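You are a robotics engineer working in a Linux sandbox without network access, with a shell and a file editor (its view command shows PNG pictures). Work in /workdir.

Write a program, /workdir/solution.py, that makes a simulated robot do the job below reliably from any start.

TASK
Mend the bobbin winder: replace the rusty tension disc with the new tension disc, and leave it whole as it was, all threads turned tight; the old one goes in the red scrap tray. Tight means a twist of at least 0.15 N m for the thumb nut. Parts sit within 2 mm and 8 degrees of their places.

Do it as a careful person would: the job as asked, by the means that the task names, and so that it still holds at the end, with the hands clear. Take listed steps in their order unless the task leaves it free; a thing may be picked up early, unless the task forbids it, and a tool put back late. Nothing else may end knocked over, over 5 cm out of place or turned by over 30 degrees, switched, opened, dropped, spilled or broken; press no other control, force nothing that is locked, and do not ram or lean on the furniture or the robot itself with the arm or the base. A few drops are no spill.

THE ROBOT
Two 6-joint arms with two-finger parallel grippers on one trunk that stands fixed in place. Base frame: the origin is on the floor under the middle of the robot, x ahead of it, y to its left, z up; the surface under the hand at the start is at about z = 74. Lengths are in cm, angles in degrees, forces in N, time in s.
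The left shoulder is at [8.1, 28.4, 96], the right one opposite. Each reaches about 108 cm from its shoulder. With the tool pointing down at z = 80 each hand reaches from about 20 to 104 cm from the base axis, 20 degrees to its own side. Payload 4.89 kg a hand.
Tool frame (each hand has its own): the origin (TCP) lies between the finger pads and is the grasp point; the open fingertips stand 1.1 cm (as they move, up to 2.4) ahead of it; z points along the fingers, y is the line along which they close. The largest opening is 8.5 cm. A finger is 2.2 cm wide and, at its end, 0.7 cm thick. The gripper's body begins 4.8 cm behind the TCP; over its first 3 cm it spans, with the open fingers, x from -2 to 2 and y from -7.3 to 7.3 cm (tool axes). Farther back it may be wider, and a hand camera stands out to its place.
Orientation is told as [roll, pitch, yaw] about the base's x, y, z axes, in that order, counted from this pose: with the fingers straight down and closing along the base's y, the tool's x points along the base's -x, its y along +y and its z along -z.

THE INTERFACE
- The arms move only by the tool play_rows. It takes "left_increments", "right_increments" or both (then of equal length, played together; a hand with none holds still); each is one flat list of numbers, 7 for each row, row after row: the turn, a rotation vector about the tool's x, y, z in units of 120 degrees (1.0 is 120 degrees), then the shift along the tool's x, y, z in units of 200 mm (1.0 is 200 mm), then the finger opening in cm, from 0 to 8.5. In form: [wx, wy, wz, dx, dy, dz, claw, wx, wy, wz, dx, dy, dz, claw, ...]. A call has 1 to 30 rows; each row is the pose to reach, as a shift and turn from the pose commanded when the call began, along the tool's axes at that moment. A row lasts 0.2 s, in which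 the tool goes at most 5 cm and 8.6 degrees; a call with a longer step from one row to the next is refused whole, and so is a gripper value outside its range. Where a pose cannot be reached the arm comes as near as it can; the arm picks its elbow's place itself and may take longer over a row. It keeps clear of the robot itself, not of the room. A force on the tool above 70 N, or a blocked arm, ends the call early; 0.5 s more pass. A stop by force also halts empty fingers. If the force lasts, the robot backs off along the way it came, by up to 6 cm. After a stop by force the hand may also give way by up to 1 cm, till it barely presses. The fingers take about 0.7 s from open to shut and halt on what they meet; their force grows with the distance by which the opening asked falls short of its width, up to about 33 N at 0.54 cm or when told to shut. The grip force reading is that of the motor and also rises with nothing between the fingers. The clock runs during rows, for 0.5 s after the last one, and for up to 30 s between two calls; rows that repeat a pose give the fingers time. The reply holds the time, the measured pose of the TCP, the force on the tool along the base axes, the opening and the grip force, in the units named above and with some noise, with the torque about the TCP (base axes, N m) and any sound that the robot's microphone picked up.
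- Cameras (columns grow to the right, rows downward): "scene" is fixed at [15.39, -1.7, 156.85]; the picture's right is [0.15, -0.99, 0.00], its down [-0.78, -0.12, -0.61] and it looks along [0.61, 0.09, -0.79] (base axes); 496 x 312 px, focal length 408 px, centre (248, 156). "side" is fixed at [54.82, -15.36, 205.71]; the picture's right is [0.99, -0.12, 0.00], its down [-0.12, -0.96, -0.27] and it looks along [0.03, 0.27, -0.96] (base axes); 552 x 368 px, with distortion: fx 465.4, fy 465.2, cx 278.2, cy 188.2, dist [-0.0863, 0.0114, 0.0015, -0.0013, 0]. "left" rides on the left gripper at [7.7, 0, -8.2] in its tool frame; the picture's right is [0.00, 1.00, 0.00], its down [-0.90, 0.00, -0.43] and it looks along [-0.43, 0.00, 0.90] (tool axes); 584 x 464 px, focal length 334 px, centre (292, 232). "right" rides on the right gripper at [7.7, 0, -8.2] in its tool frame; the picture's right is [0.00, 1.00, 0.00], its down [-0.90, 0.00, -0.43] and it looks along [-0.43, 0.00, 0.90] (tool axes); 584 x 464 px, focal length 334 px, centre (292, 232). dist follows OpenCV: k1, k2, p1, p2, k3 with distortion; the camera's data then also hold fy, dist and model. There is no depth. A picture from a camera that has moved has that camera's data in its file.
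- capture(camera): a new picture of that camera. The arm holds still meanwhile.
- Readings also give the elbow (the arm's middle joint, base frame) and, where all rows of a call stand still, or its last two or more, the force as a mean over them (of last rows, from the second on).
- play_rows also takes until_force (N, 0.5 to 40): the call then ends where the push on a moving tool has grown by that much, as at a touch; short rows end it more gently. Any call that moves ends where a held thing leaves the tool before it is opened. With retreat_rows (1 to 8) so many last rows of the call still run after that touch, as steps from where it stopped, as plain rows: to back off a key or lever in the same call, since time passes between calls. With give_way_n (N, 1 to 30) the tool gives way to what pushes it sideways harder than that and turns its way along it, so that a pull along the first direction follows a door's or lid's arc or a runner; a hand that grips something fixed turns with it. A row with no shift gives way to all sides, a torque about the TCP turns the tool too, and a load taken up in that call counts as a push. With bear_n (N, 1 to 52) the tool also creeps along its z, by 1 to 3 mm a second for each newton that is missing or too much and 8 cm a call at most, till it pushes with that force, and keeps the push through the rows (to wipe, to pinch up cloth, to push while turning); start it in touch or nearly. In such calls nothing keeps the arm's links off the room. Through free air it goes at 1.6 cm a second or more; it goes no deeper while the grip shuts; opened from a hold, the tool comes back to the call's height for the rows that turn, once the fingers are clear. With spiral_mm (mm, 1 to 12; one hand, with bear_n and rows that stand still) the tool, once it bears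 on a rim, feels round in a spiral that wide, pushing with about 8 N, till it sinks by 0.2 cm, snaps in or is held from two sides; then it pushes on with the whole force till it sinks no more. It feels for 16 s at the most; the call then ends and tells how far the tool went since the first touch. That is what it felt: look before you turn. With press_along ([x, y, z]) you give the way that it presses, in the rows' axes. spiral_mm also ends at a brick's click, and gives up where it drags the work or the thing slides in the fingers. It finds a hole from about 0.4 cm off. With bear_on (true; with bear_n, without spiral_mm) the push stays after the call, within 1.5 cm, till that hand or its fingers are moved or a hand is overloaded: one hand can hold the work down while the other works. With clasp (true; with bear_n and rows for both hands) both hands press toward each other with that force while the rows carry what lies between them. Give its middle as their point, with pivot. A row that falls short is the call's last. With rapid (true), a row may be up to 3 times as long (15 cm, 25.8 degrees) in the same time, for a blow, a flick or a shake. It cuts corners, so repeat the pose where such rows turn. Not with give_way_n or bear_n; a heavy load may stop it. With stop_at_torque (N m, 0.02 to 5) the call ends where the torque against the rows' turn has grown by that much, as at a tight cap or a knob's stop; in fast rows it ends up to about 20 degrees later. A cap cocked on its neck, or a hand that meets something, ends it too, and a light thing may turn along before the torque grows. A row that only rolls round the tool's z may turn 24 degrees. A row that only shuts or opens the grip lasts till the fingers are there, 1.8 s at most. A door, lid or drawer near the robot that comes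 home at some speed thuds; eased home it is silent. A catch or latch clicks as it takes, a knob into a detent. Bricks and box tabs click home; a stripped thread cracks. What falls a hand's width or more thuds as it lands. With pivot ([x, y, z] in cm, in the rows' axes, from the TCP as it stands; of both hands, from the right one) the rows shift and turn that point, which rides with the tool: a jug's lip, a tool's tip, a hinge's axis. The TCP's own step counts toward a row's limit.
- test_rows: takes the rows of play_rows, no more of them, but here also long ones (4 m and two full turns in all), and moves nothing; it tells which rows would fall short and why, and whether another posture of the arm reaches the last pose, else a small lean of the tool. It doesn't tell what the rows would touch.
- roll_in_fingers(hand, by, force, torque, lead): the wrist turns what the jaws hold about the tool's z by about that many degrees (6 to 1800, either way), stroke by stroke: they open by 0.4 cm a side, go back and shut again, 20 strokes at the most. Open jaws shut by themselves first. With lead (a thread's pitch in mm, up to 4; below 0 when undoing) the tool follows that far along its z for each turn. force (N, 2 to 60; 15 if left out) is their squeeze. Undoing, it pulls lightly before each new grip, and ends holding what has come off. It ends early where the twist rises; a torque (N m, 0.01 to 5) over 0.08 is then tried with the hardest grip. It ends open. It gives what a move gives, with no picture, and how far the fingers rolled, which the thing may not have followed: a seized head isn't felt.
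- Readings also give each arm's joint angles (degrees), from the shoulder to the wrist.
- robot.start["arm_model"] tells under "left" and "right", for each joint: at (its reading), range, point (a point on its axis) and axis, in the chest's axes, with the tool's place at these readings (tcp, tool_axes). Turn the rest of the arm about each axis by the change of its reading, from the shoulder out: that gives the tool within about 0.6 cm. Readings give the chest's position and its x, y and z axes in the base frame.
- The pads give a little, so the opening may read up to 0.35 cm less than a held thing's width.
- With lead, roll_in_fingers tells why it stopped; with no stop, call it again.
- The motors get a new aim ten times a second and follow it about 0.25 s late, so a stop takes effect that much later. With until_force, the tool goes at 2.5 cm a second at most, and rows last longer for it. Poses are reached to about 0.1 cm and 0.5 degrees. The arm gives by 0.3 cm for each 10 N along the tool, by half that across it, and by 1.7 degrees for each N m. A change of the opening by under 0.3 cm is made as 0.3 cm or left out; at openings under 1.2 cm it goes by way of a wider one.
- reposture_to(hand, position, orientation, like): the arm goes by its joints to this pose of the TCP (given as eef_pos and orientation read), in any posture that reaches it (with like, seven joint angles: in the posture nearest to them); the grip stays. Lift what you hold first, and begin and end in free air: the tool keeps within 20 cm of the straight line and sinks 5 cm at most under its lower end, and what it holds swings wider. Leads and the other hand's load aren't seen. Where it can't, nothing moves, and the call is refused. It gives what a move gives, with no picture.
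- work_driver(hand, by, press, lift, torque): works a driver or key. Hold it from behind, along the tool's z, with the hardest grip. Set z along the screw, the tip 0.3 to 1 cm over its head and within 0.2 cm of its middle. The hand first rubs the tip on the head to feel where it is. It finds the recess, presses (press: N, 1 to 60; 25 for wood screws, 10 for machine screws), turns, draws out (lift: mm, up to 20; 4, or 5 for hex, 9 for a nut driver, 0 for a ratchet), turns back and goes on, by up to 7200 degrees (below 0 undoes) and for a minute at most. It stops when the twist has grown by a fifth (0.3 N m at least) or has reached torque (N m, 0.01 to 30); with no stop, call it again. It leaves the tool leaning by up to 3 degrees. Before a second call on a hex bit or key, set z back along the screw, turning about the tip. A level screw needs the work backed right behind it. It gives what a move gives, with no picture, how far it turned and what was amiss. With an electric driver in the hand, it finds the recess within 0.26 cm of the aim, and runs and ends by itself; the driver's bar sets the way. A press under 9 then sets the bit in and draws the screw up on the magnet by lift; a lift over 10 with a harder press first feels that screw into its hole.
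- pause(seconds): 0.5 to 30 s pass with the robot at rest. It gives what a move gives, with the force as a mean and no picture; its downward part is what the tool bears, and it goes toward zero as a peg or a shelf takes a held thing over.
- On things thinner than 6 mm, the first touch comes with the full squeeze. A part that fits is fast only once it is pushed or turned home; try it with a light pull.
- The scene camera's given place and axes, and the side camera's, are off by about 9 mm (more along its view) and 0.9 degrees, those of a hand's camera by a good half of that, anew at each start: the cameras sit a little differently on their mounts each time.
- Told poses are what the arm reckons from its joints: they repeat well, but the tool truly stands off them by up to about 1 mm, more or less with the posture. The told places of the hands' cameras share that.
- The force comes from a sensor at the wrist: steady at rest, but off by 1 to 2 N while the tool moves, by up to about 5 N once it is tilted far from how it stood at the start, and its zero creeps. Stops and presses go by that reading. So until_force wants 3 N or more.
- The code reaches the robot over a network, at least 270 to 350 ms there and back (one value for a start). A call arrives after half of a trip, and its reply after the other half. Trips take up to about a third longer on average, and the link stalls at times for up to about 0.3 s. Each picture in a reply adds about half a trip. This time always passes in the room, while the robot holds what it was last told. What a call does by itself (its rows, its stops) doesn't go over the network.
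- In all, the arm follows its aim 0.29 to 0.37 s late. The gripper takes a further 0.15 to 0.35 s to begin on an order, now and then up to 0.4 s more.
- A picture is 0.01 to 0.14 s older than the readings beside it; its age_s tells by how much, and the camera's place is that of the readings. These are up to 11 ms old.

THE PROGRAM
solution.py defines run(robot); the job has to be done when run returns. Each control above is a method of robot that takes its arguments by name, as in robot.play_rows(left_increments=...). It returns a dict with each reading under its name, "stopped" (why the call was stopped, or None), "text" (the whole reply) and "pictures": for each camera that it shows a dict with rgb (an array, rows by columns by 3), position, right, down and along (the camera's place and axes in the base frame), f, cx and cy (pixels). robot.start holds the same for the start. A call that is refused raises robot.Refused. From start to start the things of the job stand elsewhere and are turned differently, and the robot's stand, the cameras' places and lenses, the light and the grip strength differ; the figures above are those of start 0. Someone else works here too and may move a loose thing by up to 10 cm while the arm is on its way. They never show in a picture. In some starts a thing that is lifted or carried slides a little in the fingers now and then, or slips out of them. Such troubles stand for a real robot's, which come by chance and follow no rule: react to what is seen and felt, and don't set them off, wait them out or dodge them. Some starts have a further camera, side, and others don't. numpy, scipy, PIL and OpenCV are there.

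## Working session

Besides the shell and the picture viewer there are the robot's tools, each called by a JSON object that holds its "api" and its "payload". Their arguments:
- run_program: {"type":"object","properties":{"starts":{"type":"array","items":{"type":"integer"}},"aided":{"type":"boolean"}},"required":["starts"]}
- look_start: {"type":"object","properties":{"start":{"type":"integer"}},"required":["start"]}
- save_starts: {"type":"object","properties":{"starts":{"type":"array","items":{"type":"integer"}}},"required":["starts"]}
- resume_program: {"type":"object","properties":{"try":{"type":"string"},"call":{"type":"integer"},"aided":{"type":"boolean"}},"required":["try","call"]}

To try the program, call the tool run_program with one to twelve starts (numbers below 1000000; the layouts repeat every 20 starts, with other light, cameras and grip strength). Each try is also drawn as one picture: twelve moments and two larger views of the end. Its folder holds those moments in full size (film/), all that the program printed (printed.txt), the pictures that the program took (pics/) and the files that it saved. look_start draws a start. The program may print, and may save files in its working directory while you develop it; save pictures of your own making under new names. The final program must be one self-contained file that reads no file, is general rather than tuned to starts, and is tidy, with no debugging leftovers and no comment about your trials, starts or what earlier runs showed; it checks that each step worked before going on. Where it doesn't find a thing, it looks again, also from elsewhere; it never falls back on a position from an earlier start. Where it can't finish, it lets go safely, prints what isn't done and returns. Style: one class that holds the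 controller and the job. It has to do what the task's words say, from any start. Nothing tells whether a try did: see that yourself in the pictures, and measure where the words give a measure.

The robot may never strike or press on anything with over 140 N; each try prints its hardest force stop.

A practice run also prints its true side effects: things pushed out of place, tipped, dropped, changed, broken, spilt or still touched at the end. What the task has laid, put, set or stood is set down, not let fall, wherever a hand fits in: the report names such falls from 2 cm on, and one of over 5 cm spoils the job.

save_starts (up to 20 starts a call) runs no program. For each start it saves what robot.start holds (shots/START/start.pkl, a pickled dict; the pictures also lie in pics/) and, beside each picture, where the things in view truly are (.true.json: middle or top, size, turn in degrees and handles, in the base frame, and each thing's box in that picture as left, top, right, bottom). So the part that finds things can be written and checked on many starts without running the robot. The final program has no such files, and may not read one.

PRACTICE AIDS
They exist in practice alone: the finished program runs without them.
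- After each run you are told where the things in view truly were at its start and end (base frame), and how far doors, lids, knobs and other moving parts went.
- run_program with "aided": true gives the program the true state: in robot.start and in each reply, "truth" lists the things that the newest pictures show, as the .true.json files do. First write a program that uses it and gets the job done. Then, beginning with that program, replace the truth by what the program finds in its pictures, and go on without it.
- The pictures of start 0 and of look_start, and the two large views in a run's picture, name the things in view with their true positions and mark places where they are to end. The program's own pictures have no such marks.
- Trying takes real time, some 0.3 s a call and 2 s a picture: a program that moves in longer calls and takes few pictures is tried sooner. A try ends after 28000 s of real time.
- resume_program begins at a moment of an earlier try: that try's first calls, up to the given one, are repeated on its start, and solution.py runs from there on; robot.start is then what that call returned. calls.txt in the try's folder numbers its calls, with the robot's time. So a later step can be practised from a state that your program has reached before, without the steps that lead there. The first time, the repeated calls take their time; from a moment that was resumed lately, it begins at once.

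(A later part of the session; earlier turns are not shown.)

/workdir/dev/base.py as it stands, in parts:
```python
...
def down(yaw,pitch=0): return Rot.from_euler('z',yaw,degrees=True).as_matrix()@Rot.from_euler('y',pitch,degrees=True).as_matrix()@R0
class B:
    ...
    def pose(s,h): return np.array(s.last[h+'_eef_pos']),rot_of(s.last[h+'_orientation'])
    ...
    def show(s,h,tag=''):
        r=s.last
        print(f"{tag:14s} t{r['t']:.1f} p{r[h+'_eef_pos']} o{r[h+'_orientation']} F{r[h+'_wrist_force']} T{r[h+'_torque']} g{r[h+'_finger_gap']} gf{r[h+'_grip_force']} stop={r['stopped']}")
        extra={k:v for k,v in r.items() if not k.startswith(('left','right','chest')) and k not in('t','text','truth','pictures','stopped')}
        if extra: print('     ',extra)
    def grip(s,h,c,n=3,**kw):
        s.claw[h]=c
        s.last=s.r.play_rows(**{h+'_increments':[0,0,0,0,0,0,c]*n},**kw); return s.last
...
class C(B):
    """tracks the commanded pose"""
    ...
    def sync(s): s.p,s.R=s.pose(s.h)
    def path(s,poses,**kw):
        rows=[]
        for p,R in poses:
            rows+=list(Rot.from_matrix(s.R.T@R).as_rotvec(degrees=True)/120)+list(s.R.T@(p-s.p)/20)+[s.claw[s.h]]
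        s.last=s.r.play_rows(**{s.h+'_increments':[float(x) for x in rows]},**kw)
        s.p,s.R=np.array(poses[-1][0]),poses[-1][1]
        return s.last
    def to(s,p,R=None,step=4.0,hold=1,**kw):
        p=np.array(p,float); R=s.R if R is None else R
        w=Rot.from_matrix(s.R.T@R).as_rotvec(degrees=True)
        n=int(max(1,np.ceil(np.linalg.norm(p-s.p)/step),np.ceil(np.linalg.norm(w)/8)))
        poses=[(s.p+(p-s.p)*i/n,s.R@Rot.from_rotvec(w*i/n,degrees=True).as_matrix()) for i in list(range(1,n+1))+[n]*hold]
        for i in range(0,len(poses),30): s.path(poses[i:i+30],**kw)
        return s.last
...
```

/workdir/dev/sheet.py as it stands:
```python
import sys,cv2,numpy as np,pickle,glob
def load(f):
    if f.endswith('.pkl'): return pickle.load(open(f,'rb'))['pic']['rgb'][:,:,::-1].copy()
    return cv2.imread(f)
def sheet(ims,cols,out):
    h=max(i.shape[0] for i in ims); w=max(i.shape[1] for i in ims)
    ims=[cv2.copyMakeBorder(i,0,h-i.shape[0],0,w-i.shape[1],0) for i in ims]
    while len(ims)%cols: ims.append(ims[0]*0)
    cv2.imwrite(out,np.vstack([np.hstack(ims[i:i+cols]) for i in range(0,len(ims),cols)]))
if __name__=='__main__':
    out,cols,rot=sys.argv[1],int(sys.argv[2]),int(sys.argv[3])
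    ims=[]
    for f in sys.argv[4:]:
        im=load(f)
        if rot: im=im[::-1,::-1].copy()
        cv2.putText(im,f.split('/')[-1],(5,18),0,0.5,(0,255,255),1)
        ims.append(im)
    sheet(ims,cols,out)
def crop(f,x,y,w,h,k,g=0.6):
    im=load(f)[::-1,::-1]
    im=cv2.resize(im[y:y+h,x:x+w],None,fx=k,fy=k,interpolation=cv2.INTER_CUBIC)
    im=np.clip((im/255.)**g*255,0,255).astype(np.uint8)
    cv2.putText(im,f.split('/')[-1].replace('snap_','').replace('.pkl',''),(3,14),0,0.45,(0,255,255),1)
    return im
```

```bash
cd /workdir; diff <(head -120 runs/005_start0/calls.txt) <(head -120 runs/006_start0/calls.txt) | head -30; ls runs/006_start0/film runs/006_start0/pics | head -60 | tr '\n' ' '
```

```text
69,90c69,90
< 69 337.4 s play_rows
< 70 337.8 s capture
< 71 339.9 s play_rows
< 72 341.7 s play_rows
< 73 343.2 s play_rows
< 74 343.5 s capture
< 75 345.4 s play_rows
< 76 347.5 s play_rows
< 77 349.3 s play_rows
< 78 350.7 s play_rows
< 79 352.3 s play_rows
< 80 352.6 s capture
< 81 354.8 s play_rows
< 82 357.0 s play_rows
< 83 359.2 s play_rows
< 84 361.2 s play_rows
< 85 363.0 s play_rows
< 86 364.4 s play_rows
< 87 366.0 s play_rows
< 88 366.3 s capture
< 89 369.8 s play_rows
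< 90 370.2 s capture
---
> 69 337.3 s play_rows
> 70 337.6 s capture
> 71 340.2 s play_rows
> 72 342.0 s play_rows
> 73 343.4 s play_rows
> 74 343.7 s capture
runs/006_start0/film: 00_265s.png 01_284s.png 02_299s.png 03_334s.png 04_353s.png 05_372s.png 06_393s.png 07_415s.png 08_437s.png 09_485s.png 10_513s.png 11_532s.png  runs/006_start0/pics: 150_left.json 150_left.png 159_left.json 159_left.png 167_left.json 167_left.png 176_left.json 176_left.png 184_left.json 184_left.png 193_left.json 193_left.png 201_left.json 201_left.png 
```

```bash
cd /workdir; cat dev/base.py > solution.py; cat >> solution.py <<'EOF'
Z=np.array([0,0,1.])
def run(robot):
    h='left'; b=C(robot,h); b.claw[h]=3.6; R=down(-45)
    post=np.array([73.43,11.23,0]); peg=[np.array([48.62,5.47,0])+k*4.8*np.array([.7071,.7071,0]) for k in range(8)]
    def fine(P):
        b.sync(); b.to(P+0.5*Z,R); b.sync(); b.to(P,R,step=0.3); 
    def zs():
        t=robot.capture(camera=h)['truth']; t=t['things'] if isinstance(t,dict) else t
        return {x['name'][:4]:(x['centre'][2],x['tilt']) for x in t if abs(x['centre'][0]-73.4)<1 and 'leaf' not in x['name']}
    def trial(tip,w,shut):
        b.grip(h,w+.5)
        fine(post+(tip+2.4)*Z); p0=b.pose(h)[0]
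        r=b.grip(h,shut); p1=b.pose(h)[0]; b.sync()
        s=f"tip {p0[2]-2.4:.2f} -> {p1[2]-2.4:.2f} dxy {np.round((p1-p0)[:2],2)} shut {shut} gap {r[h+'_finger_gap']} gf {r[h+'_grip_force']} F {r[h+'_wrist_force']} {'LEFT' if r['stopped'] else ''}"
        if abs(r[h+'_finger_gap']-w)<.15:
            b.to(p1+1.0*Z,step=.3); s+=f" | gap {b.last[h+'_finger_gap']} {zs()}"
            b.to(p1,step=.2)
        print(s); b.grip(h,w+.5)
    for tip in [82.2,82.25,82.3,82.35,82.4,82.45,82.5]: trial(tip,2.0,1.4)
    b.grip(h,2.6); fine(post+(82.23+2.4)*Z); b.grip(h,1.4); b.show(h)
    b.to(post+91*Z,step=1); b.to(peg[4]+91*Z); fine(peg[4]+79.5*Z); b.to(peg[4]+78*Z,step=.15,until_force=4); b.sync(); b.grip(h,3); b.to(peg[4]+91*Z); b.to(post+91*Z); b.to(post+86*Z,step=1)
    for shut in (2.0,2.45):
        for tip in [81.5,81.6,81.65,81.7,81.75,81.8,81.85,81.9,81.95,82.0,82.05,82.1]: trial(tip,2.6,shut)
EOF
```

```text
(no output)
```

{"api": "resume_program", "payload": {"try": "005_start0", "call": 119, "aided": true}}

```text
start 0: the program crashed; ended at 426 s after 6 calls; force stops 0; side effects: mend felt is still touched; picture: runs/007_start0/film.png
truly, at the start (base frame, cm): tension disc middle [48.6, 5.5, 75.9], turned -135.0 degrees; tension disc middle [73.4, 11.2, 82.0], turned -135.0 degrees; brass washer middle [73.4, 11.2, 82.8], turned -135.0 degrees; tension spring middle [73.4, 11.2, 83.7], turned -135.0 degrees; thumb nut middle [73.4, 11.2, 85.1], turned -135.0 degrees; rusty tension disc middle [73.4, 11.2, 81.7], turned -135.0 degrees; red scrap tray top [54.0, -3.3, 74.4], turned -29.0 degrees; winder leaflet middle [78.3, -7.7, 87.3], turned -134.0 degrees; scrap tray middle [54.0, -3.3, 75.2], turned -119.0 degrees
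truly, at the end (base frame, cm): tension disc middle [48.6, 5.5, 75.9], turned -135.0 degrees; tension disc middle [73.4, 11.2, 82.9], turned -135.0 degrees; felt washer middle [73.4, 11.2, 83.3], turned -135.0 degrees; brass washer middle [65.6, 22.4, 75.9], turned -135.0 degrees; tension spring middle [69.0, 25.8, 76.4], turned -135.0 degrees; thumb nut middle [72.4, 29.2, 76.4], turned -135.0 degrees; rusty tension disc middle [73.4, 11.2, 82.6], turned -135.0 degrees; red scrap tray top [54.0, -3.3, 74.4], turned -29.0 degrees; winder leaflet middle [78.3, -7.7, 87.3], turned -134.0 degrees; scrap tray middle [54.0, -3.3, 75.2], turned -119.0 degrees
Traceback (most recent call last):
  File "solution.py", line 86, in run
    for tip in [82.2,82.25,82.3,82.35,82.4,82.45,82.5]: trial(tip,2.0,1.4)
                                                        ~~~~~^^^^^^^^^^^^^
  File "solution.py", line 83, in trial
    b.to(p1+1.0*Z,step=.3); s+=f" | gap {b.last[h+'_finger_gap']} {zs()}"
                                                                   ~~^^
  File "solution.py", line 76, in zs
    return {x['name'][:4]:(x['centre'][2],x['tilt']) for x in t if abs(x['centre'][0]-73.4)<1 and 'leaf' not in x['name']}
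                                                                       ~^^^^^^^^^^
KeyError: 'centre'
```

```bash
cd /workdir; cut -c1-200 $(ls -d runs/* | tail -1)/printed.txt
```

```text
Traceback (most recent call last):
  File "solution.py", line 86, in run
    for tip in [82.2,82.25,82.3,82.35,82.4,82.45,82.5]: trial(tip,2.0,1.4)
                                                        ~~~~~^^^^^^^^^^^^^
  File "solution.py", line 83, in trial
    b.to(p1+1.0*Z,step=.3); s+=f" | gap {b.last[h+'_finger_gap']} {zs()}"
                                                                   ~~^^
  File "solution.py", line 76, in zs
    return {x['name'][:4]:(x['centre'][2],x['tilt']) for x in t if abs(x['centre'][0]-73.4)<1 and 'leaf' not in x['name']}
                                                                       ~^^^^^^^^^^
KeyError: 'centre'
```

```bash
cd /workdir; ls runs/007_start0/pics; tail -8 runs/007_start0/calls.txt; python3 -c "
import sys,glob; sys.path.insert(0,'dev')
from sheet import *
fs=sorted(glob.glob('runs/007_start0/pics/*left.png'))[-1:]+sorted(glob.glob('runs/006_start0/pics/*left.png'))
sheet([crop(f,235,110,130,150,2.7) for f in fs],4,'v/a.png')
"; cat $(ls runs/007_start0/pics/*left.json | tail -1)
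```

```text
150_left.json
150_left.png
118 415.5 s play_rows
119 414.5 s play_rows
120 416.8 s play_rows
121 418.8 s play_rows
122 420.6 s play_rows
123 423.4 s play_rows
124 425.4 s play_rows
125 425.7 s capture
{"position": [68.03, 16.69, 93.72], "right": [0.7072, 0.707, 0.0002], "down": [0.6384, -0.6387, 0.4295], "along": [0.3038, -0.3036, -0.903], "f": 333.5, "cx": 292.0, "cy": 232.0, "age_s": 0.031}
```

View /workdir/v/a.png

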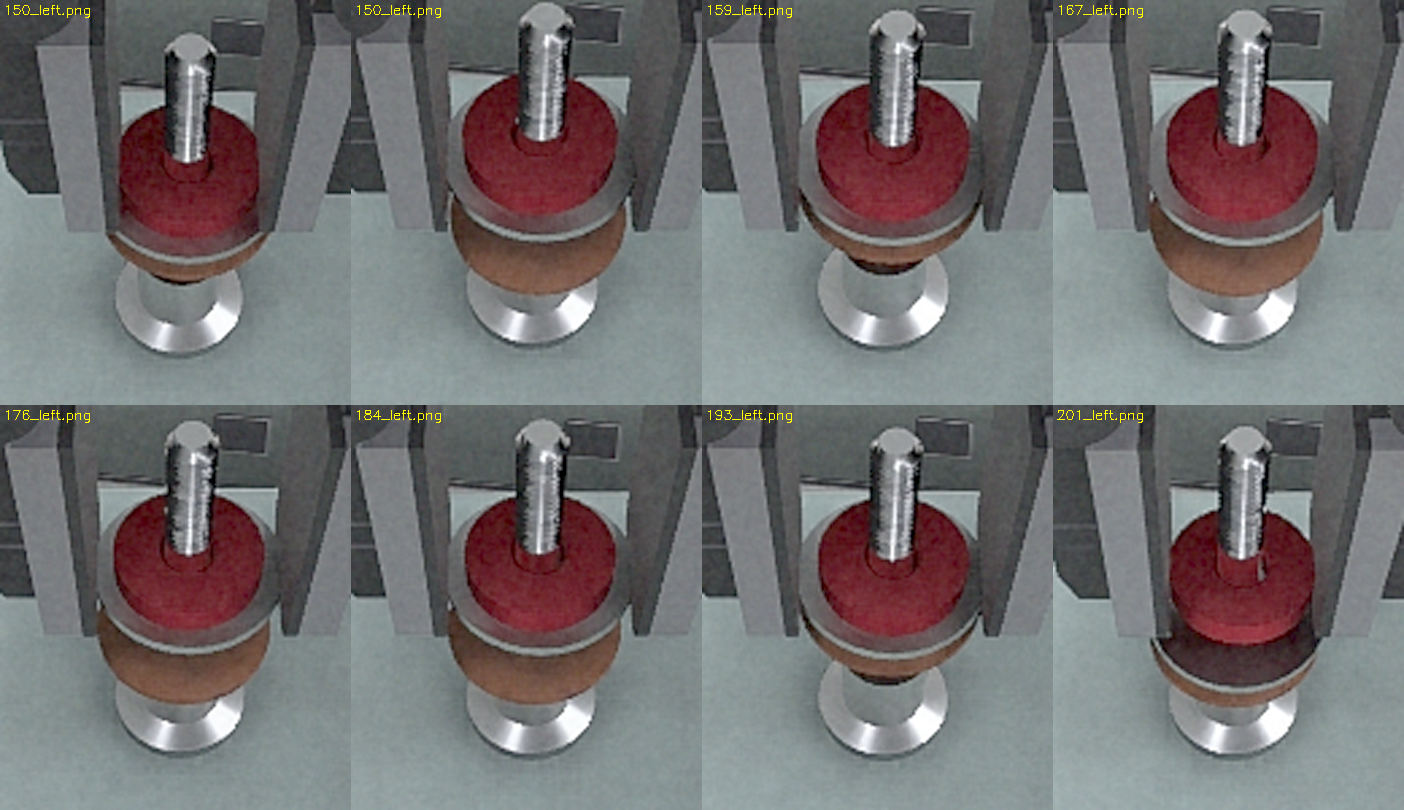

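```bash
cd /workdir; python3 - <<'EOF'
s=open('solution.py').read()
s=s.replace("for x in t if abs(x['centre'][0]-73.4)<1 and 'leaf' not in x['name']}","for x in t if 'centre' in x and abs(x['centre'][0]-73.4)<1 and 'leaf' not in x['name']}")
s=s.replace("return {x['name'][:4]:(x['centre'][2],x['tilt'])","return {x['name'][:4]+('0' if x['name'][0]=='f' and x['centre'][2]<81.6 else ''):x['centre'][2]")
s=s.replace("""s+=f" | gap {b.last[h+'_finger_gap']} {zs()}"
""","""q=zs(); s+=f" | gap {b.last[h+'_finger_gap']} {q}"
            cl=lambda q: q.get('tens',0)>82.3 if w==2.0 else q.get('rust',0)>82.0
            if cl(q):
                robot.pause(seconds=5); q=zs(); s+=f"\\n     pause {q}"
            if cl(q):
                b.to(p1+1.6*Z,step=1); q=zs(); s+=f"\\n     jerk {q}"
            if cl(q):
                P=b.p.copy(); b.path([(P+d,R) for d in np.array([[.15,0,0],[.15,0,0],[-.15,0,0],[-.15,0,0],[0,.15,0],[0,.15,0],[0,-.15,0],[0,-.15,0],[0,0,0]])]); q=zs(); s+=f"\\n     wiggle {q}"
""")
open('solution.py','w').write(s)
EOF
```

```text
(no output)
```

{"api": "resume_program", "payload": {"try": "005_start0", "call": 119, "aided": true}}

```text
start 0: the program ran to its end; ended at 800 s after 213 calls; force stops 0; side effects: none; picture: runs/008_start0/film.png
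truly, at the start (base frame, cm): tension disc middle [48.6, 5.5, 75.9], turned -135.0 degrees; tension disc middle [73.4, 11.2, 82.0], turned -135.0 degrees; brass washer middle [73.4, 11.2, 82.8], turned -135.0 degrees; tension spring middle [73.4, 11.2, 83.7], turned -135.0 degrees; thumb nut middle [73.4, 11.2, 85.1], turned -135.0 degrees; rusty tension disc middle [73.4, 11.2, 81.7], turned -135.0 degrees; red scrap tray top [54.0, -3.3, 74.4], turned -29.0 degrees; winder leaflet middle [78.3, -7.7, 87.3], turned -134.0 degrees; scrap tray middle [54.0, -3.3, 75.2], turned -119.0 degrees
truly, at the end (base frame, cm): tension disc middle [48.6, 5.5, 75.9], turned -135.0 degrees; tension disc middle [66.3, 16.5, 74.2], turned 101.0 degrees; felt washer middle [62.1, 19.0, 75.9], turned -142.0 degrees; brass washer middle [65.6, 22.4, 75.9], turned -135.0 degrees; tension spring middle [69.0, 25.8, 76.4], turned -135.0 degrees; thumb nut middle [72.4, 29.2, 76.4], turned -135.0 degrees; rusty tension disc middle [73.4, 11.2, 81.8], turned -120.0 degrees; red scrap tray top [54.0, -3.3, 74.4], turned -29.0 degrees; winder leaflet middle [78.3, -7.7, 87.3], turned -134.0 degrees; scrap tray middle [54.0, -3.3, 75.2], turned -119.0 degrees
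gap 1.36 gf 0.1 F [-1.0, -0.4, 2.9] 
               t528.7 p[73.43, 11.22, 84.63] o[-0.1, -0.2, -45.0] F[0.4, -0.4, -0.2] T[0.05, 0.05, 0.01] g1.96 gf32.8 stop=None
      {'stops so far': '3, the hardest at 88 N'}
tip 81.50 -> 81.50 dxy [-0.01 -0.01] shut 2.0 gap 2.6 gf 32.2 F [-0.4, -0.4, -0.5]  | gap 2.6 {'felt0': 81.4, 'rust': 82.7}
     pause {'felt0': 81.4, 'rust': 82.7}
     jerk {'felt0': 81.4, 'rust': 83.4}
     wiggle {'felt0': 81.4, 'rust': 83.4}
tip 81.57 -> 81.89 dxy [ 0.   -0.06] shut 2.0 gap 1.96 gf 0.1 F [-0.2, -1.1, 0.5] LEFT
tip 81.65 -> 81.94 dxy [ 0.01 -0.02] shut 2.0 gap 1.56 gf 0.5 F [-1.1, -0.2, 5.5] 
tip 81.66 -> 81.91 dxy [-0.01  0.01] shut 2.0 gap 1.63 gf 1.2 F [-0.5, 1.7, 5.5] 
tip 81.71 -> 81.82 dxy [0.01 0.  ] shut 2.0 gap 2.05 gf 0.1 F [-0.3, -0.6, 1.6] 
tip 81.83 -> 81.84 dxy [0. 0.] shut 2.0 gap 2.05 gf 0.3 F [0.2, 0.0, -0.4] 
tip 81.86 -> 81.86 dxy [0.01 0.  ] shut 2.0 gap 2.05 gf 0.0 F [-0.8, -0.3, 0.3] 
tip 81.92 -> 81.92 dxy [0.01 0.  ] shut 2.0 gap 2.05 gf 0.1 F [0.0, -0.7, 0.0] 
tip 81.92 -> 81.98 dxy [0.05 0.02] shut 2.0 gap 2.05 gf 0.0 F [0.2, -0.3, 0.3] 
tip 82.01 -> 82.01 dxy [-0.01 -0.01] shut 2.0 gap 2.05 gf 0.1 F [-0.1, -0.1, -0.1] 
tip 82.06 -> 82.06 dxy [0. 0.] shut 2.0 gap 2.05 gf 0.1 F [-0.5, -0.3, 0.6] 
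tip 82.13 -> 82.14 dxy [0. 0.] shut 2.0 gap 2.05 gf 0.1 F [0.1, -0.7, -0.3] 
tip 81.49 -> 81.49 dxy [0. 0.] shut 2.45 gap 2.55 gf 3.2 F [0.0, -0.4, 0.4]  | gap 2.55 {'felt0': 81.4, 'rust': 82.8}
     pause {'felt0': 81.4, 'rust': 82.8}
     jerk {'felt0': 81.4, 'rust': 83.4}
     wiggle {'felt0': 81.4, 'rust': 83.3}
tip 81.63 -> 81.64 dxy [0.03 0.05] shut 2.45 gap 2.53 gf 0.1 F [0.0, 0.3, 0.1]  | gap 2.53 {'rust': 81.8}
tip 81.62 -> 81.64 dxy [0. 0.] shut 2.45 gap 2.44 gf 0.6 F [-0.3, -0.5, 0.3] 
tip 81.80 -> 81.79 dxy [0. 0.] shut 2.45 gap 2.44 gf 0.0 F [-0.1, -0.1, 0.2] 
tip 81.74 -> 81.74 dxy [0. 0.] shut 2.45 gap 2.44 gf 0.1 F [-0.4, -0.4, 0.3] 
tip 81.75 -> 81.75 dxy [0. 0.] shut 2.45 gap 2.44 gf 0.1 F [-0.6, -0.7, -1.1] 
tip 81.82 -> 81.82 dxy [0.   0.01] shut 2.45 gap 2.44 gf 0.0 F [-0.5, -0.3, -0.1] 
tip 81.92 -> 81.91 dxy [0. 0.] shut 2.45 gap 2.44 gf 0.0 F [-0.2, 0.4, -0.6] 
tip 82.00 -> 81.99 dxy [0. 0.] shut 2.45 gap 2.44 gf 0.2 F [-0.6, -0.5, 0.2] 
tip 82.04 -> 82.07 dxy [ 0.03 -0.01] shut 2.45 gap 2.44 gf 0.0 F [-0.3, -0.4, 0.4] 
tip 82.09 -> 82.10 dxy [ 0.   -0.01] shut 2.45 gap 2.44 gf 0.1 F [0.3, -0.4, -0.4] 
tip 82.10 -> 82.09 dxy [-0.01  0.  ] shut 2.45 gap 2.44 gf 0.0 F [-0.4, 0.2, -0.3]
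```

```bash
cd /workdir; cut -c1-200 $(ls -d runs/* | tail -1)/printed.txt
```

```text
tip 82.16 -> 82.21 dxy [ 0.   -0.01] shut 1.4 gap 2.0 gf 32.6 F [-0.7, -0.2, 2.1]  | gap 2.0 {'tens': 82.9, 'felt': 83.3, 'rust': 82.6}
     pause {'tens': 82.9, 'felt': 83.2, 'rust': 82.6}
     jerk {'tens': 83.5, 'felt': 83.9, 'rust': 81.8}
     wiggle {'tens': 83.5, 'felt': 83.9, 'rust': 81.8}
tip 82.25 -> 82.23 dxy [0.   0.03] shut 1.4 gap 2.0 gf 32.4 F [-0.4, -0.5, -0.7]  | gap 2.0 {'tens': 83.1, 'felt': 83.4, 'rust': 81.8}
     pause {'tens': 83.1, 'felt': 83.4, 'rust': 81.8}
     jerk {'tens': 83.7, 'felt': 84.0, 'rust': 81.8}
     wiggle {'tens': 83.7, 'felt': 84.0, 'rust': 81.8}
tip 82.27 -> 82.28 dxy [ 0.   -0.01] shut 1.4 gap 2.0 gf 32.5 F [0.1, -0.8, -0.3]  | gap 2.0 {'tens': 82.0, 'felt': 83.4, 'rust': 81.7}
tip 82.35 -> 82.36 dxy [0. 0.] shut 1.4 gap 2.0 gf 32.9 F [-0.1, -0.6, 0.3]  | gap 2.0 {'tens': 82.0, 'felt': 83.3, 'rust': 81.7}
tip 82.44 -> 82.62 dxy [0.01 0.01] shut 1.4 gap 1.36 gf 0.4 F [-1.4, 0.0, 3.5] 
tip 82.49 -> 82.62 dxy [-0.08 -0.01] shut 1.4 gap 1.36 gf 0.4 F [-1.0, -0.4, 2.1] 
tip 82.47 -> 82.61 dxy [0.02 0.02] shut 1.4 gap 1.36 gf 0.1 F [-1.0, -0.4, 2.9] 
               t528.7 p[73.43, 11.22, 84.63] o[-0.1, -0.2, -45.0] F[0.4, -0.4, -0.2] T[0.05, 0.05, 0.01] g1.96 gf32.8 stop=None
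      {'stops so far': '3, the hardest at 88 N'}
tip 81.50 -> 81.50 dxy [-0.01 -0.01] shut 2.0 gap 2.6 gf 32.2 F [-0.4, -0.4, -0.5]  | gap 2.6 {'felt0': 81.4, 'rust': 82.7}
     pause {'felt0': 81.4, 'rust': 82.7}
     jerk {'felt0': 81.4, 'rust': 83.4}
     wiggle {'felt0': 81.4, 'rust': 83.4}
tip 81.57 -> 81.89 dxy [ 0.   -0.06] shut 2.0 gap 1.96 gf 0.1 F [-0.2, -1.1, 0.5] LEFT
tip 81.65 -> 81.94 dxy [ 0.01 -0.02] shut 2.0 gap 1.56 gf 0.5 F [-1.1, -0.2, 5.5] 
tip 81.66 -> 81.91 dxy [-0.01  0.01] shut 2.0 gap 1.63 gf 1.2 F [-0.5, 1.7, 5.5] 
tip 81.71 -> 81.82 dxy [0.01 0.  ] shut 2.0 gap 2.05 gf 0.1 F [-0.3, -0.6, 1.6] 
tip 81.83 -> 81.84 dxy [0. 0.] shut 2.0 gap 2.05 gf 0.3 F [0.2, 0.0, -0.4] 
tip 81.86 -> 81.86 dxy [0.01 0.  ] shut 2.0 gap 2.05 gf 0.0 F [-0.8, -0.3, 0.3] 
tip 81.92 -> 81.92 dxy [0.01 0.  ] shut 2.0 gap 2.05 gf 0.1 F [0.0, -0.7, 0.0] 
tip 81.92 -> 81.98 dxy [0.05 0.02] shut 2.0 gap 2.05 gf 0.0 F [0.2, -0.3, 0.3] 
tip 82.01 -> 82.01 dxy [-0.01 -0.01] shut 2.0 gap 2.05 gf 0.1 F [-0.1, -0.1, -0.1] 
tip 82.06 -> 82.06 dxy [0. 0.] shut 2.0 gap 2.05 gf 0.1 F [-0.5, -0.3, 0.6] 
tip 82.13 -> 82.14 dxy [0. 0.] shut 2.0 gap 2.05 gf 0.1 F [0.1, -0.7, -0.3] 
tip 81.49 -> 81.49 dxy [0. 0.] shut 2.45 gap 2.55 gf 3.2 F [0.0, -0.4, 0.4]  | gap 2.55 {'felt0': 81.4, 'rust': 82.8}
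     pause {'felt0': 81.4, 'rust': 82.8}
     jerk {'felt0': 81.4, 'rust': 83.4}
     wiggle {'felt0': 81.4, 'rust': 83.3}
tip 81.63 -> 81.64 dxy [0.03 0.05] shut 2.45 gap 2.53 gf 0.1 F [0.0, 0.3, 0.1]  | gap 2.53 {'rust': 81.8}
tip 81.62 -> 81.64 dxy [0. 0.] shut 2.45 gap 2.44 gf 0.6 F [-0.3, -0.5, 0.3] 
tip 81.80 -> 81.79 dxy [0. 0.] shut 2.45 gap 2.44 gf 0.0 F [-0.1, -0.1, 0.2] 
tip 81.74 -> 81.74 dxy [0. 0.] shut 2.45 gap 2.44 gf 0.1 F [-0.4, -0.4, 0.3] 
tip 81.75 -> 81.75 dxy [0. 0.] shut 2.45 gap 2.44 gf 0.1 F [-0.6, -0.7, -1.1] 
tip 81.82 -> 81.82 dxy [0.   0.01] shut 2.45 gap 2.44 gf 0.0 F [-0.5, -0.3, -0.1] 
tip 81.92 -> 81.91 dxy [0. 0.] shut 2.45 gap 2.44 gf 0.0 F [-0.2, 0.4, -0.6] 
tip 82.00 -> 81.99 dxy [0. 0.] shut 2.45 gap 2.44 gf 0.2 F [-0.6, -0.5, 0.2] 
tip 82.04 -> 82.07 dxy [ 0.03 -0.01] shut 2.45 gap 2.44 gf 0.0 F [-0.3, -0.4, 0.4] 
tip 82.09 -> 82.10 dxy [ 0.   -0.01] shut 2.45 gap 2.44 gf 0.1 F [0.3, -0.4, -0.4] 
tip 82.10 -> 82.09 dxy [-0.01  0.  ] shut 2.45 gap 2.44 gf 0.0 F [-0.4, 0.2, -0.3] 
```

{"api": "save_starts", "payload": {"starts": [20,21,22,23,24,25,26,27,28,29,30,31,32,33,34,35,36,37,38,39]}}

```text
shots/20: start.pkl, pics/000_scene.true.json, pics/000_right.true.json, pics/000_left.true.json, pics/000_side.true.json
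shots/21: start.pkl, pics/000_scene.true.json, pics/000_right.true.json, pics/000_left.true.json, pics/000_side.true.json
shots/22: start.pkl, pics/000_scene.true.json, pics/000_right.true.json, pics/000_left.true.json, pics/000_side.true.json
shots/23: start.pkl, pics/000_scene.true.json, pics/000_right.true.json, pics/000_left.true.json, pics/000_side.true.json
shots/24: start.pkl, pics/000_scene.true.json, pics/000_right.true.json, pics/000_left.true.json, pics/000_side.true.json
shots/25: start.pkl, pics/000_scene.true.json, pics/000_right.true.json, pics/000_left.true.json, pics/000_side.true.json
shots/26: start.pkl, pics/000_scene.true.json, pics/000_right.true.json, pics/000_left.true.json, pics/000_side.true.json
shots/27: start.pkl, pics/000_scene.true.json, pics/000_right.true.json, pics/000_left.true.json, pics/000_side.true.json
shots/28: start.pkl, pics/000_scene.true.json, pics/000_right.true.json, pics/000_left.true.json, pics/000_side.true.json
shots/29: start.pkl, pics/000_scene.true.json, pics/000_right.true.json, pics/000_left.true.json, pics/000_side.true.json
shots/30: start.pkl, pics/000_scene.true.json, pics/000_right.true.json, pics/000_left.true.json, pics/000_side.true.json
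shots/31: start.pkl, pics/000_scene.true.json, pics/000_right.true.json, pics/000_left.true.json, pics/000_side.true.json
shots/32: start.pkl, pics/000_scene.true.json, pics/000_right.true.json, pics/000_left.true.json, pics/000_side.true.json
shots/33: start.pkl, pics/000_scene.true.json, pics/000_right.true.json, pics/000_left.true.json, pics/000_side.true.json
shots/34: start.pkl, pics/000_scene.true.json, pics/000_right.true.json, pics/000_left.true.json, pics/000_side.true.json
shots/35: start.pkl, pics/000_scene.true.json, pics/000_right.true.json, pics/000_left.true.json, pics/000_side.true.json
shots/36: start.pkl, pics/000_scene.true.json, pics/000_right.true.json, pics/000_left.true.json, pics/000_side.true.json
shots/37: start.pkl, pics/000_scene.true.json, pics/000_right.true.json, pics/000_left.true.json, pics/000_side.true.json
shots/38: start.pkl, pics/000_scene.true.json, pics/000_right.true.json, pics/000_left.true.json, pics/000_side.true.json
shots/39: start.pkl, pics/000_scene.true.json, pics/000_right.true.json, pics/000_left.true.json, pics/000_side.true.json
```

```bash
cd /workdir
python3 -c "
import pickle
for s in range(20,40):
    d=pickle.load(open(f'shots/{s}/start.pkl','rb'))
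    print(s,{c:(p['rgb'].shape[:2],p['f'],'dist' in p) for c,p in d['pictures'].items()},d['left_eef_pos'],d['right_eef_pos'],d['chest position'])
" | cut -c1-260 | head -8
```

```text
20 {'scene': ((312, 496), 383.0, False), 'right': ((464, 584), 333.5, False), 'left': ((464, 584), 333.5, False), 'side': ((368, 552), 465.4, True)} [68.67, 35.1, 105.38] [53.83, -15.5, 112.93] [0.0, -0.01, 95.99]
21 {'scene': ((312, 496), 428.6, False), 'right': ((464, 584), 333.5, False), 'left': ((464, 584), 333.5, False), 'side': ((368, 552), 465.4, True)} [59.61, 40.97, 109.05] [54.91, -11.15, 103.78] [0.0, 0.0, 96.01]
22 {'scene': ((312, 496), 428.6, False), 'right': ((464, 584), 333.5, False), 'left': ((464, 584), 333.5, False), 'side': ((368, 552), 465.4, True)} [38.13, -7.19, 113.48] [37.84, -50.61, 108.05] [0.0, 0.01, 96.0]
23 {'scene': ((312, 496), 428.6, False), 'right': ((464, 584), 333.5, False), 'left': ((464, 584), 333.5, False), 'side': ((368, 552), 424.6, True)} [60.4, 26.04, 108.17] [54.26, -14.01, 114.52] [0.01, 0.01, 96.01]
24 {'scene': ((312, 496), 428.6, False), 'right': ((464, 584), 333.5, False), 'left': ((464, 584), 333.5, False), 'side': ((368, 552), 465.4, True)} [53.44, 26.1, 113.45] [59.22, -15.07, 104.3] [0.0, 0.01, 96.02]
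25 {'scene': ((312, 496), 386.2, False), 'right': ((464, 584), 333.5, False), 'left': ((464, 584), 333.5, False), 'side': ((368, 552), 463.5, True)} [48.86, 35.54, 104.89] [54.26, -14.05, 111.15] [-0.0, -0.01, 96.01]
26 {'scene': ((312, 496), 428.6, False), 'right': ((464, 584), 333.5, False), 'left': ((464, 584), 333.5, False), 'side': ((368, 552), 465.4, True)} [62.67, 41.61, 106.59] [59.4, -17.97, 108.26] [-0.01, -0.0, 95.99]
27 {'scene': ((312, 496), 428.6, False), 'right': ((464, 584), 333.5, False), 'left': ((464, 584), 333.5, False), 'side': ((368, 552), 465.4, True)} [69.44, 40.91, 106.6] [53.16, -17.72, 105.43] [-0.01, 0.01, 96.0]
```

```bash
cd /workdir; cat > dev/t2.py <<'EOF'
import pickle,json,numpy as np,cv2,sys
sys.path.insert(0,'dev'); from sheet import sheet
def truth(s):
    out={}
    for c in ['scene','left','right','side']:
        for t in json.load(open(f'shots/{s}/pics/000_{c}.true.json'))['things']:
            if t['name']=='tension disc' and t['centre'][2]<77: out['new']=np.array(t['centre']); out['yaw']=t['yaw']
            if t['name']=='thumb nut': out['nut']=np.array(t['centre'])
            if t['name']=='scrap tray': out['tray']=np.array(t['centre']); out['trayyaw']=t['yaw']
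            if t['name']=='winder leaflet': out['leaf']=np.array(t['centre']); out['leafyaw']=t['yaw']
    return out
def proj(p,X):
    d=X-p['position']; z=d@p['along']; x=d@p['right']/z; y=d@p['down']/z
    if 'dist' in p:
        k1,k2,p1,p2,k3=p['dist']; r=x*x+y*y; g=1+k1*r+k2*r*r+k3*r**3
        x,y=x*g+2*p1*x*y+p2*(r+2*x*x),y*g+p1*(r+2*y*y)+2*p2*x*y
    return np.stack([x*p['f']+p['cx']-.5,y*p.get('fy',p['f'])+p['cy']-.5],-1),z
if __name__=='__main__':
    ims=[]
    for s in range(40):
        t=truth(s); print(s,{k:np.round(v,1).tolist() for k,v in t.items() if k in('nut','yaw','tray')}) if s>=20 else 0
    for s in [1,9,12,13,14,22,27,33]:
        d=pickle.load(open(f'shots/{s}/start.pkl','rb'))
        X,Y=np.meshgrid(np.arange(15,115,.4),np.arange(60,-70,-.4))
        for c in ['scene','side']:
            p=d['pictures'][c]; uv,z=proj(p,np.dstack([X,Y,X*0+74.8]))
            o=cv2.remap(p['rgb'],uv.astype('f4'),None,cv2.INTER_LINEAR); o[z<0]=0
            ims.append(o[:,:,::-1])
    sheet(ims,8,'v/a.png')
EOF
python3 dev/t2.py
```

```text
20 {'yaw': -135.0, 'nut': [73.4, 11.2, 85.1], 'tray': [54.0, -3.3, 75.2]}
21 {'yaw': -135.0, 'nut': [73.4, 11.2, 85.1], 'tray': [53.3, -2.9, 75.2]}
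22 {'yaw': 180.0, 'nut': [59.8, -34.0, 85.1], 'tray': [33.3, -37.9, 75.2]}
23 {'yaw': -135.0, 'nut': [66.3, 11.2, 85.1], 'tray': [52.4, -7.4, 75.2]}
24 {'yaw': -135.0, 'nut': [69.9, 7.6, 85.1], 'tray': [52.7, -9.9, 75.2]}
25 {'yaw': -135.0, 'nut': [76.9, 14.7, 85.1], 'tray': [56.8, -0.4, 75.2]}
26 {'yaw': -135.0, 'nut': [73.4, 11.2, 85.1], 'tray': [57.6, -5.4, 75.2]}
27 {'yaw': -135.0, 'nut': [69.9, 7.6, 85.1], 'tray': [49.7, -8.8, 75.2]}
28 {'yaw': -135.0, 'nut': [69.9, 7.6, 85.1], 'tray': [50.8, -4.7, 75.2]}
29 {'yaw': -135.0, 'nut': [69.9, 14.7, 85.1], 'tray': [52.2, -4.4, 75.2]}
30 {'yaw': -135.0, 'nut': [80.5, 18.2, 85.1], 'tray': [64.6, -0.3, 75.2]}
31 {'yaw': -135.0, 'nut': [69.9, 7.6, 85.1], 'tray': [58.3, -16.8, 75.2]}
32 {'yaw': 180.0, 'nut': [69.8, -39.0, 85.1], 'tray': [46.6, -36.8, 75.2]}
33 {'yaw': -135.0, 'nut': [73.4, 11.2, 85.1], 'tray': [59.7, -6.9, 75.2]}
34 {'yaw': -135.0, 'nut': [73.4, 11.2, 85.1], 'tray': [58.3, -4.2, 75.2]}
35 {'yaw': -135.0, 'nut': [69.9, 7.6, 85.1], 'tray': [59.7, -12.9, 75.2]}
36 {'yaw': -135.0, 'nut': [73.4, 11.2, 85.1], 'tray': [54.8, -2.5, 75.2]}
37 {'yaw': -135.0, 'nut': [69.9, 7.6, 85.1], 'tray': [52.2, -11.1, 75.2]}
38 {'yaw': -135.0, 'nut': [80.5, 18.2, 85.1], 'tray': [62.4, 3.4, 75.2]}
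39 {'yaw': 180.0, 'nut': [69.8, -39.0, 85.1], 'tray': [46.8, -42.0, 75.2]}
```

View /workdir/v/a.png

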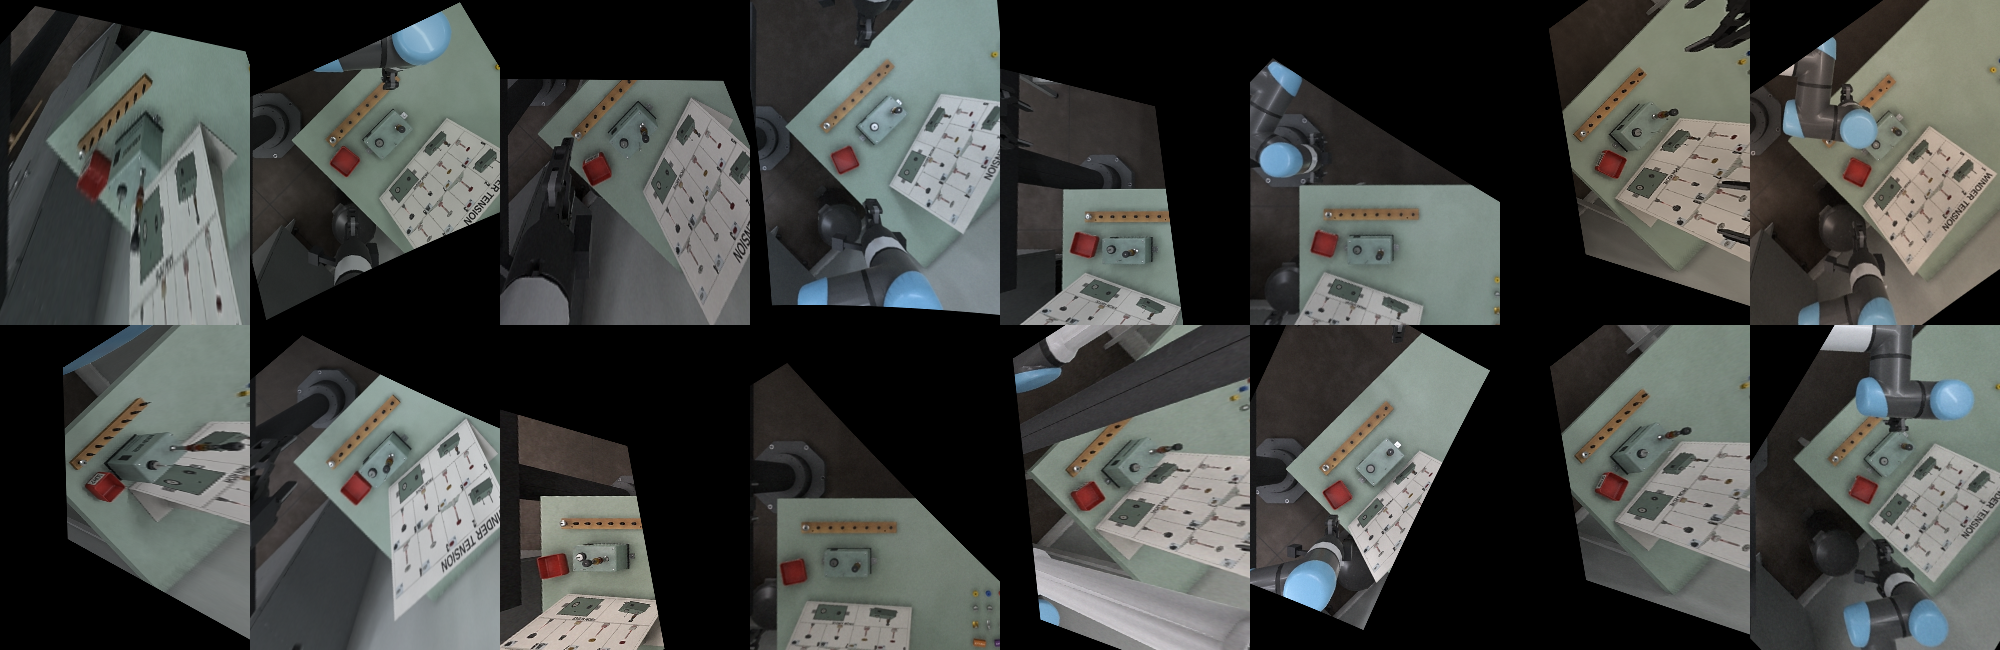

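```bash
cd /workdir; cat > dev/t3.py <<'EOF'
import pickle,numpy as np,cv2,sys
sys.path.insert(0,'dev'); from t2 import *
rows={k:[] for k in('wood','tray','table')}
for s in range(40):
    d=pickle.load(open(f'shots/{s}/start.pkl','rb')); t=truth(s)
    a=np.radians(t['yaw']+180); e=np.array([np.cos(a),np.sin(a),0]); n=np.array([-e[1],e[0],0])
    pts={'wood':np.array([t['new']*[1,1,0]+[0,0,74.8]+e*k+n*0.5 for k in (7.2,12,16.8,21.6)]),'tray':np.array([t['tray']+[0,0,0]]),'table':np.array([t['new']*[1,1,0]+[0,0,74]+e*k+n*5.5 for k in (7.2,12,16.8,21.6)])}
    for c,p in d['pictures'].items():
        im=cv2.blur(p['rgb'].astype('f4'),(3,3)); v={}
        for k,X in pts.items():
            uv,z=proj(p,X); uv=uv.round().astype(int)
            ok=(uv>2).all(1)&(uv[:,0]<im.shape[1]-2)&(uv[:,1]<im.shape[0]-2)
            if ok.any():
                q=im[uv[ok,1],uv[ok,0]]; f=np.c_[(q[:,0]-q[:,1])/q.sum(1),(q[:,1]-q[:,2])/q.sum(1),q.mean(1)]
                f=f[np.argmax(f[:,0]+f[:,1])] if k!='table' else f[np.argmin(f[:,0])]
                if k=='table' or f[0]+f[1]>.13: rows[k].append(f)
for k,v in rows.items(): print(k,len(v),'\n',np.percentile(v,[0,2,10,50,90,98,100],axis=0).T.round(3))
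EOF
python3 dev/t3.py
```

```text
wood 155 
 [[5.90000e-02 7.30000e-02 9.10000e-02 1.13000e-01 1.33000e-01 1.56000e-01
  2.16000e-01]
 [6.80000e-02 8.00000e-02 9.30000e-02 1.10000e-01 1.21000e-01 1.29000e-01
  1.34000e-01]
 [9.63000e+00 4.84010e+01 8.14070e+01 1.00370e+02 1.20022e+02 1.30530e+02
  1.57556e+02]]
tray 131 
 [[ 1.43000e-01  2.44000e-01  2.62000e-01  3.54000e-01  4.22000e-01
   4.44000e-01  6.01000e-01]
 [-1.20000e-02 -1.00000e-02 -5.00000e-03  1.30000e-02  2.70000e-02
   3.20000e-02  6.10000e-02]
 [ 2.11850e+01  4.27410e+01  6.14070e+01  7.97410e+01  9.93700e+01
   1.11696e+02  1.51963e+02]]
table 152 
 [[-9.70000e-02 -6.40000e-02 -4.70000e-02 -3.10000e-02 -1.50000e-02
  -6.00000e-03  1.00000e-03]
 [-6.10000e-02 -2.10000e-02  1.50000e-02  3.00000e-02  4.50000e-02
   5.20000e-02  5.60000e-02]
 [ 9.50740e+01  1.04603e+02  1.11789e+02  1.31907e+02  1.55322e+02
   1.67501e+02  1.95296e+02]]
```

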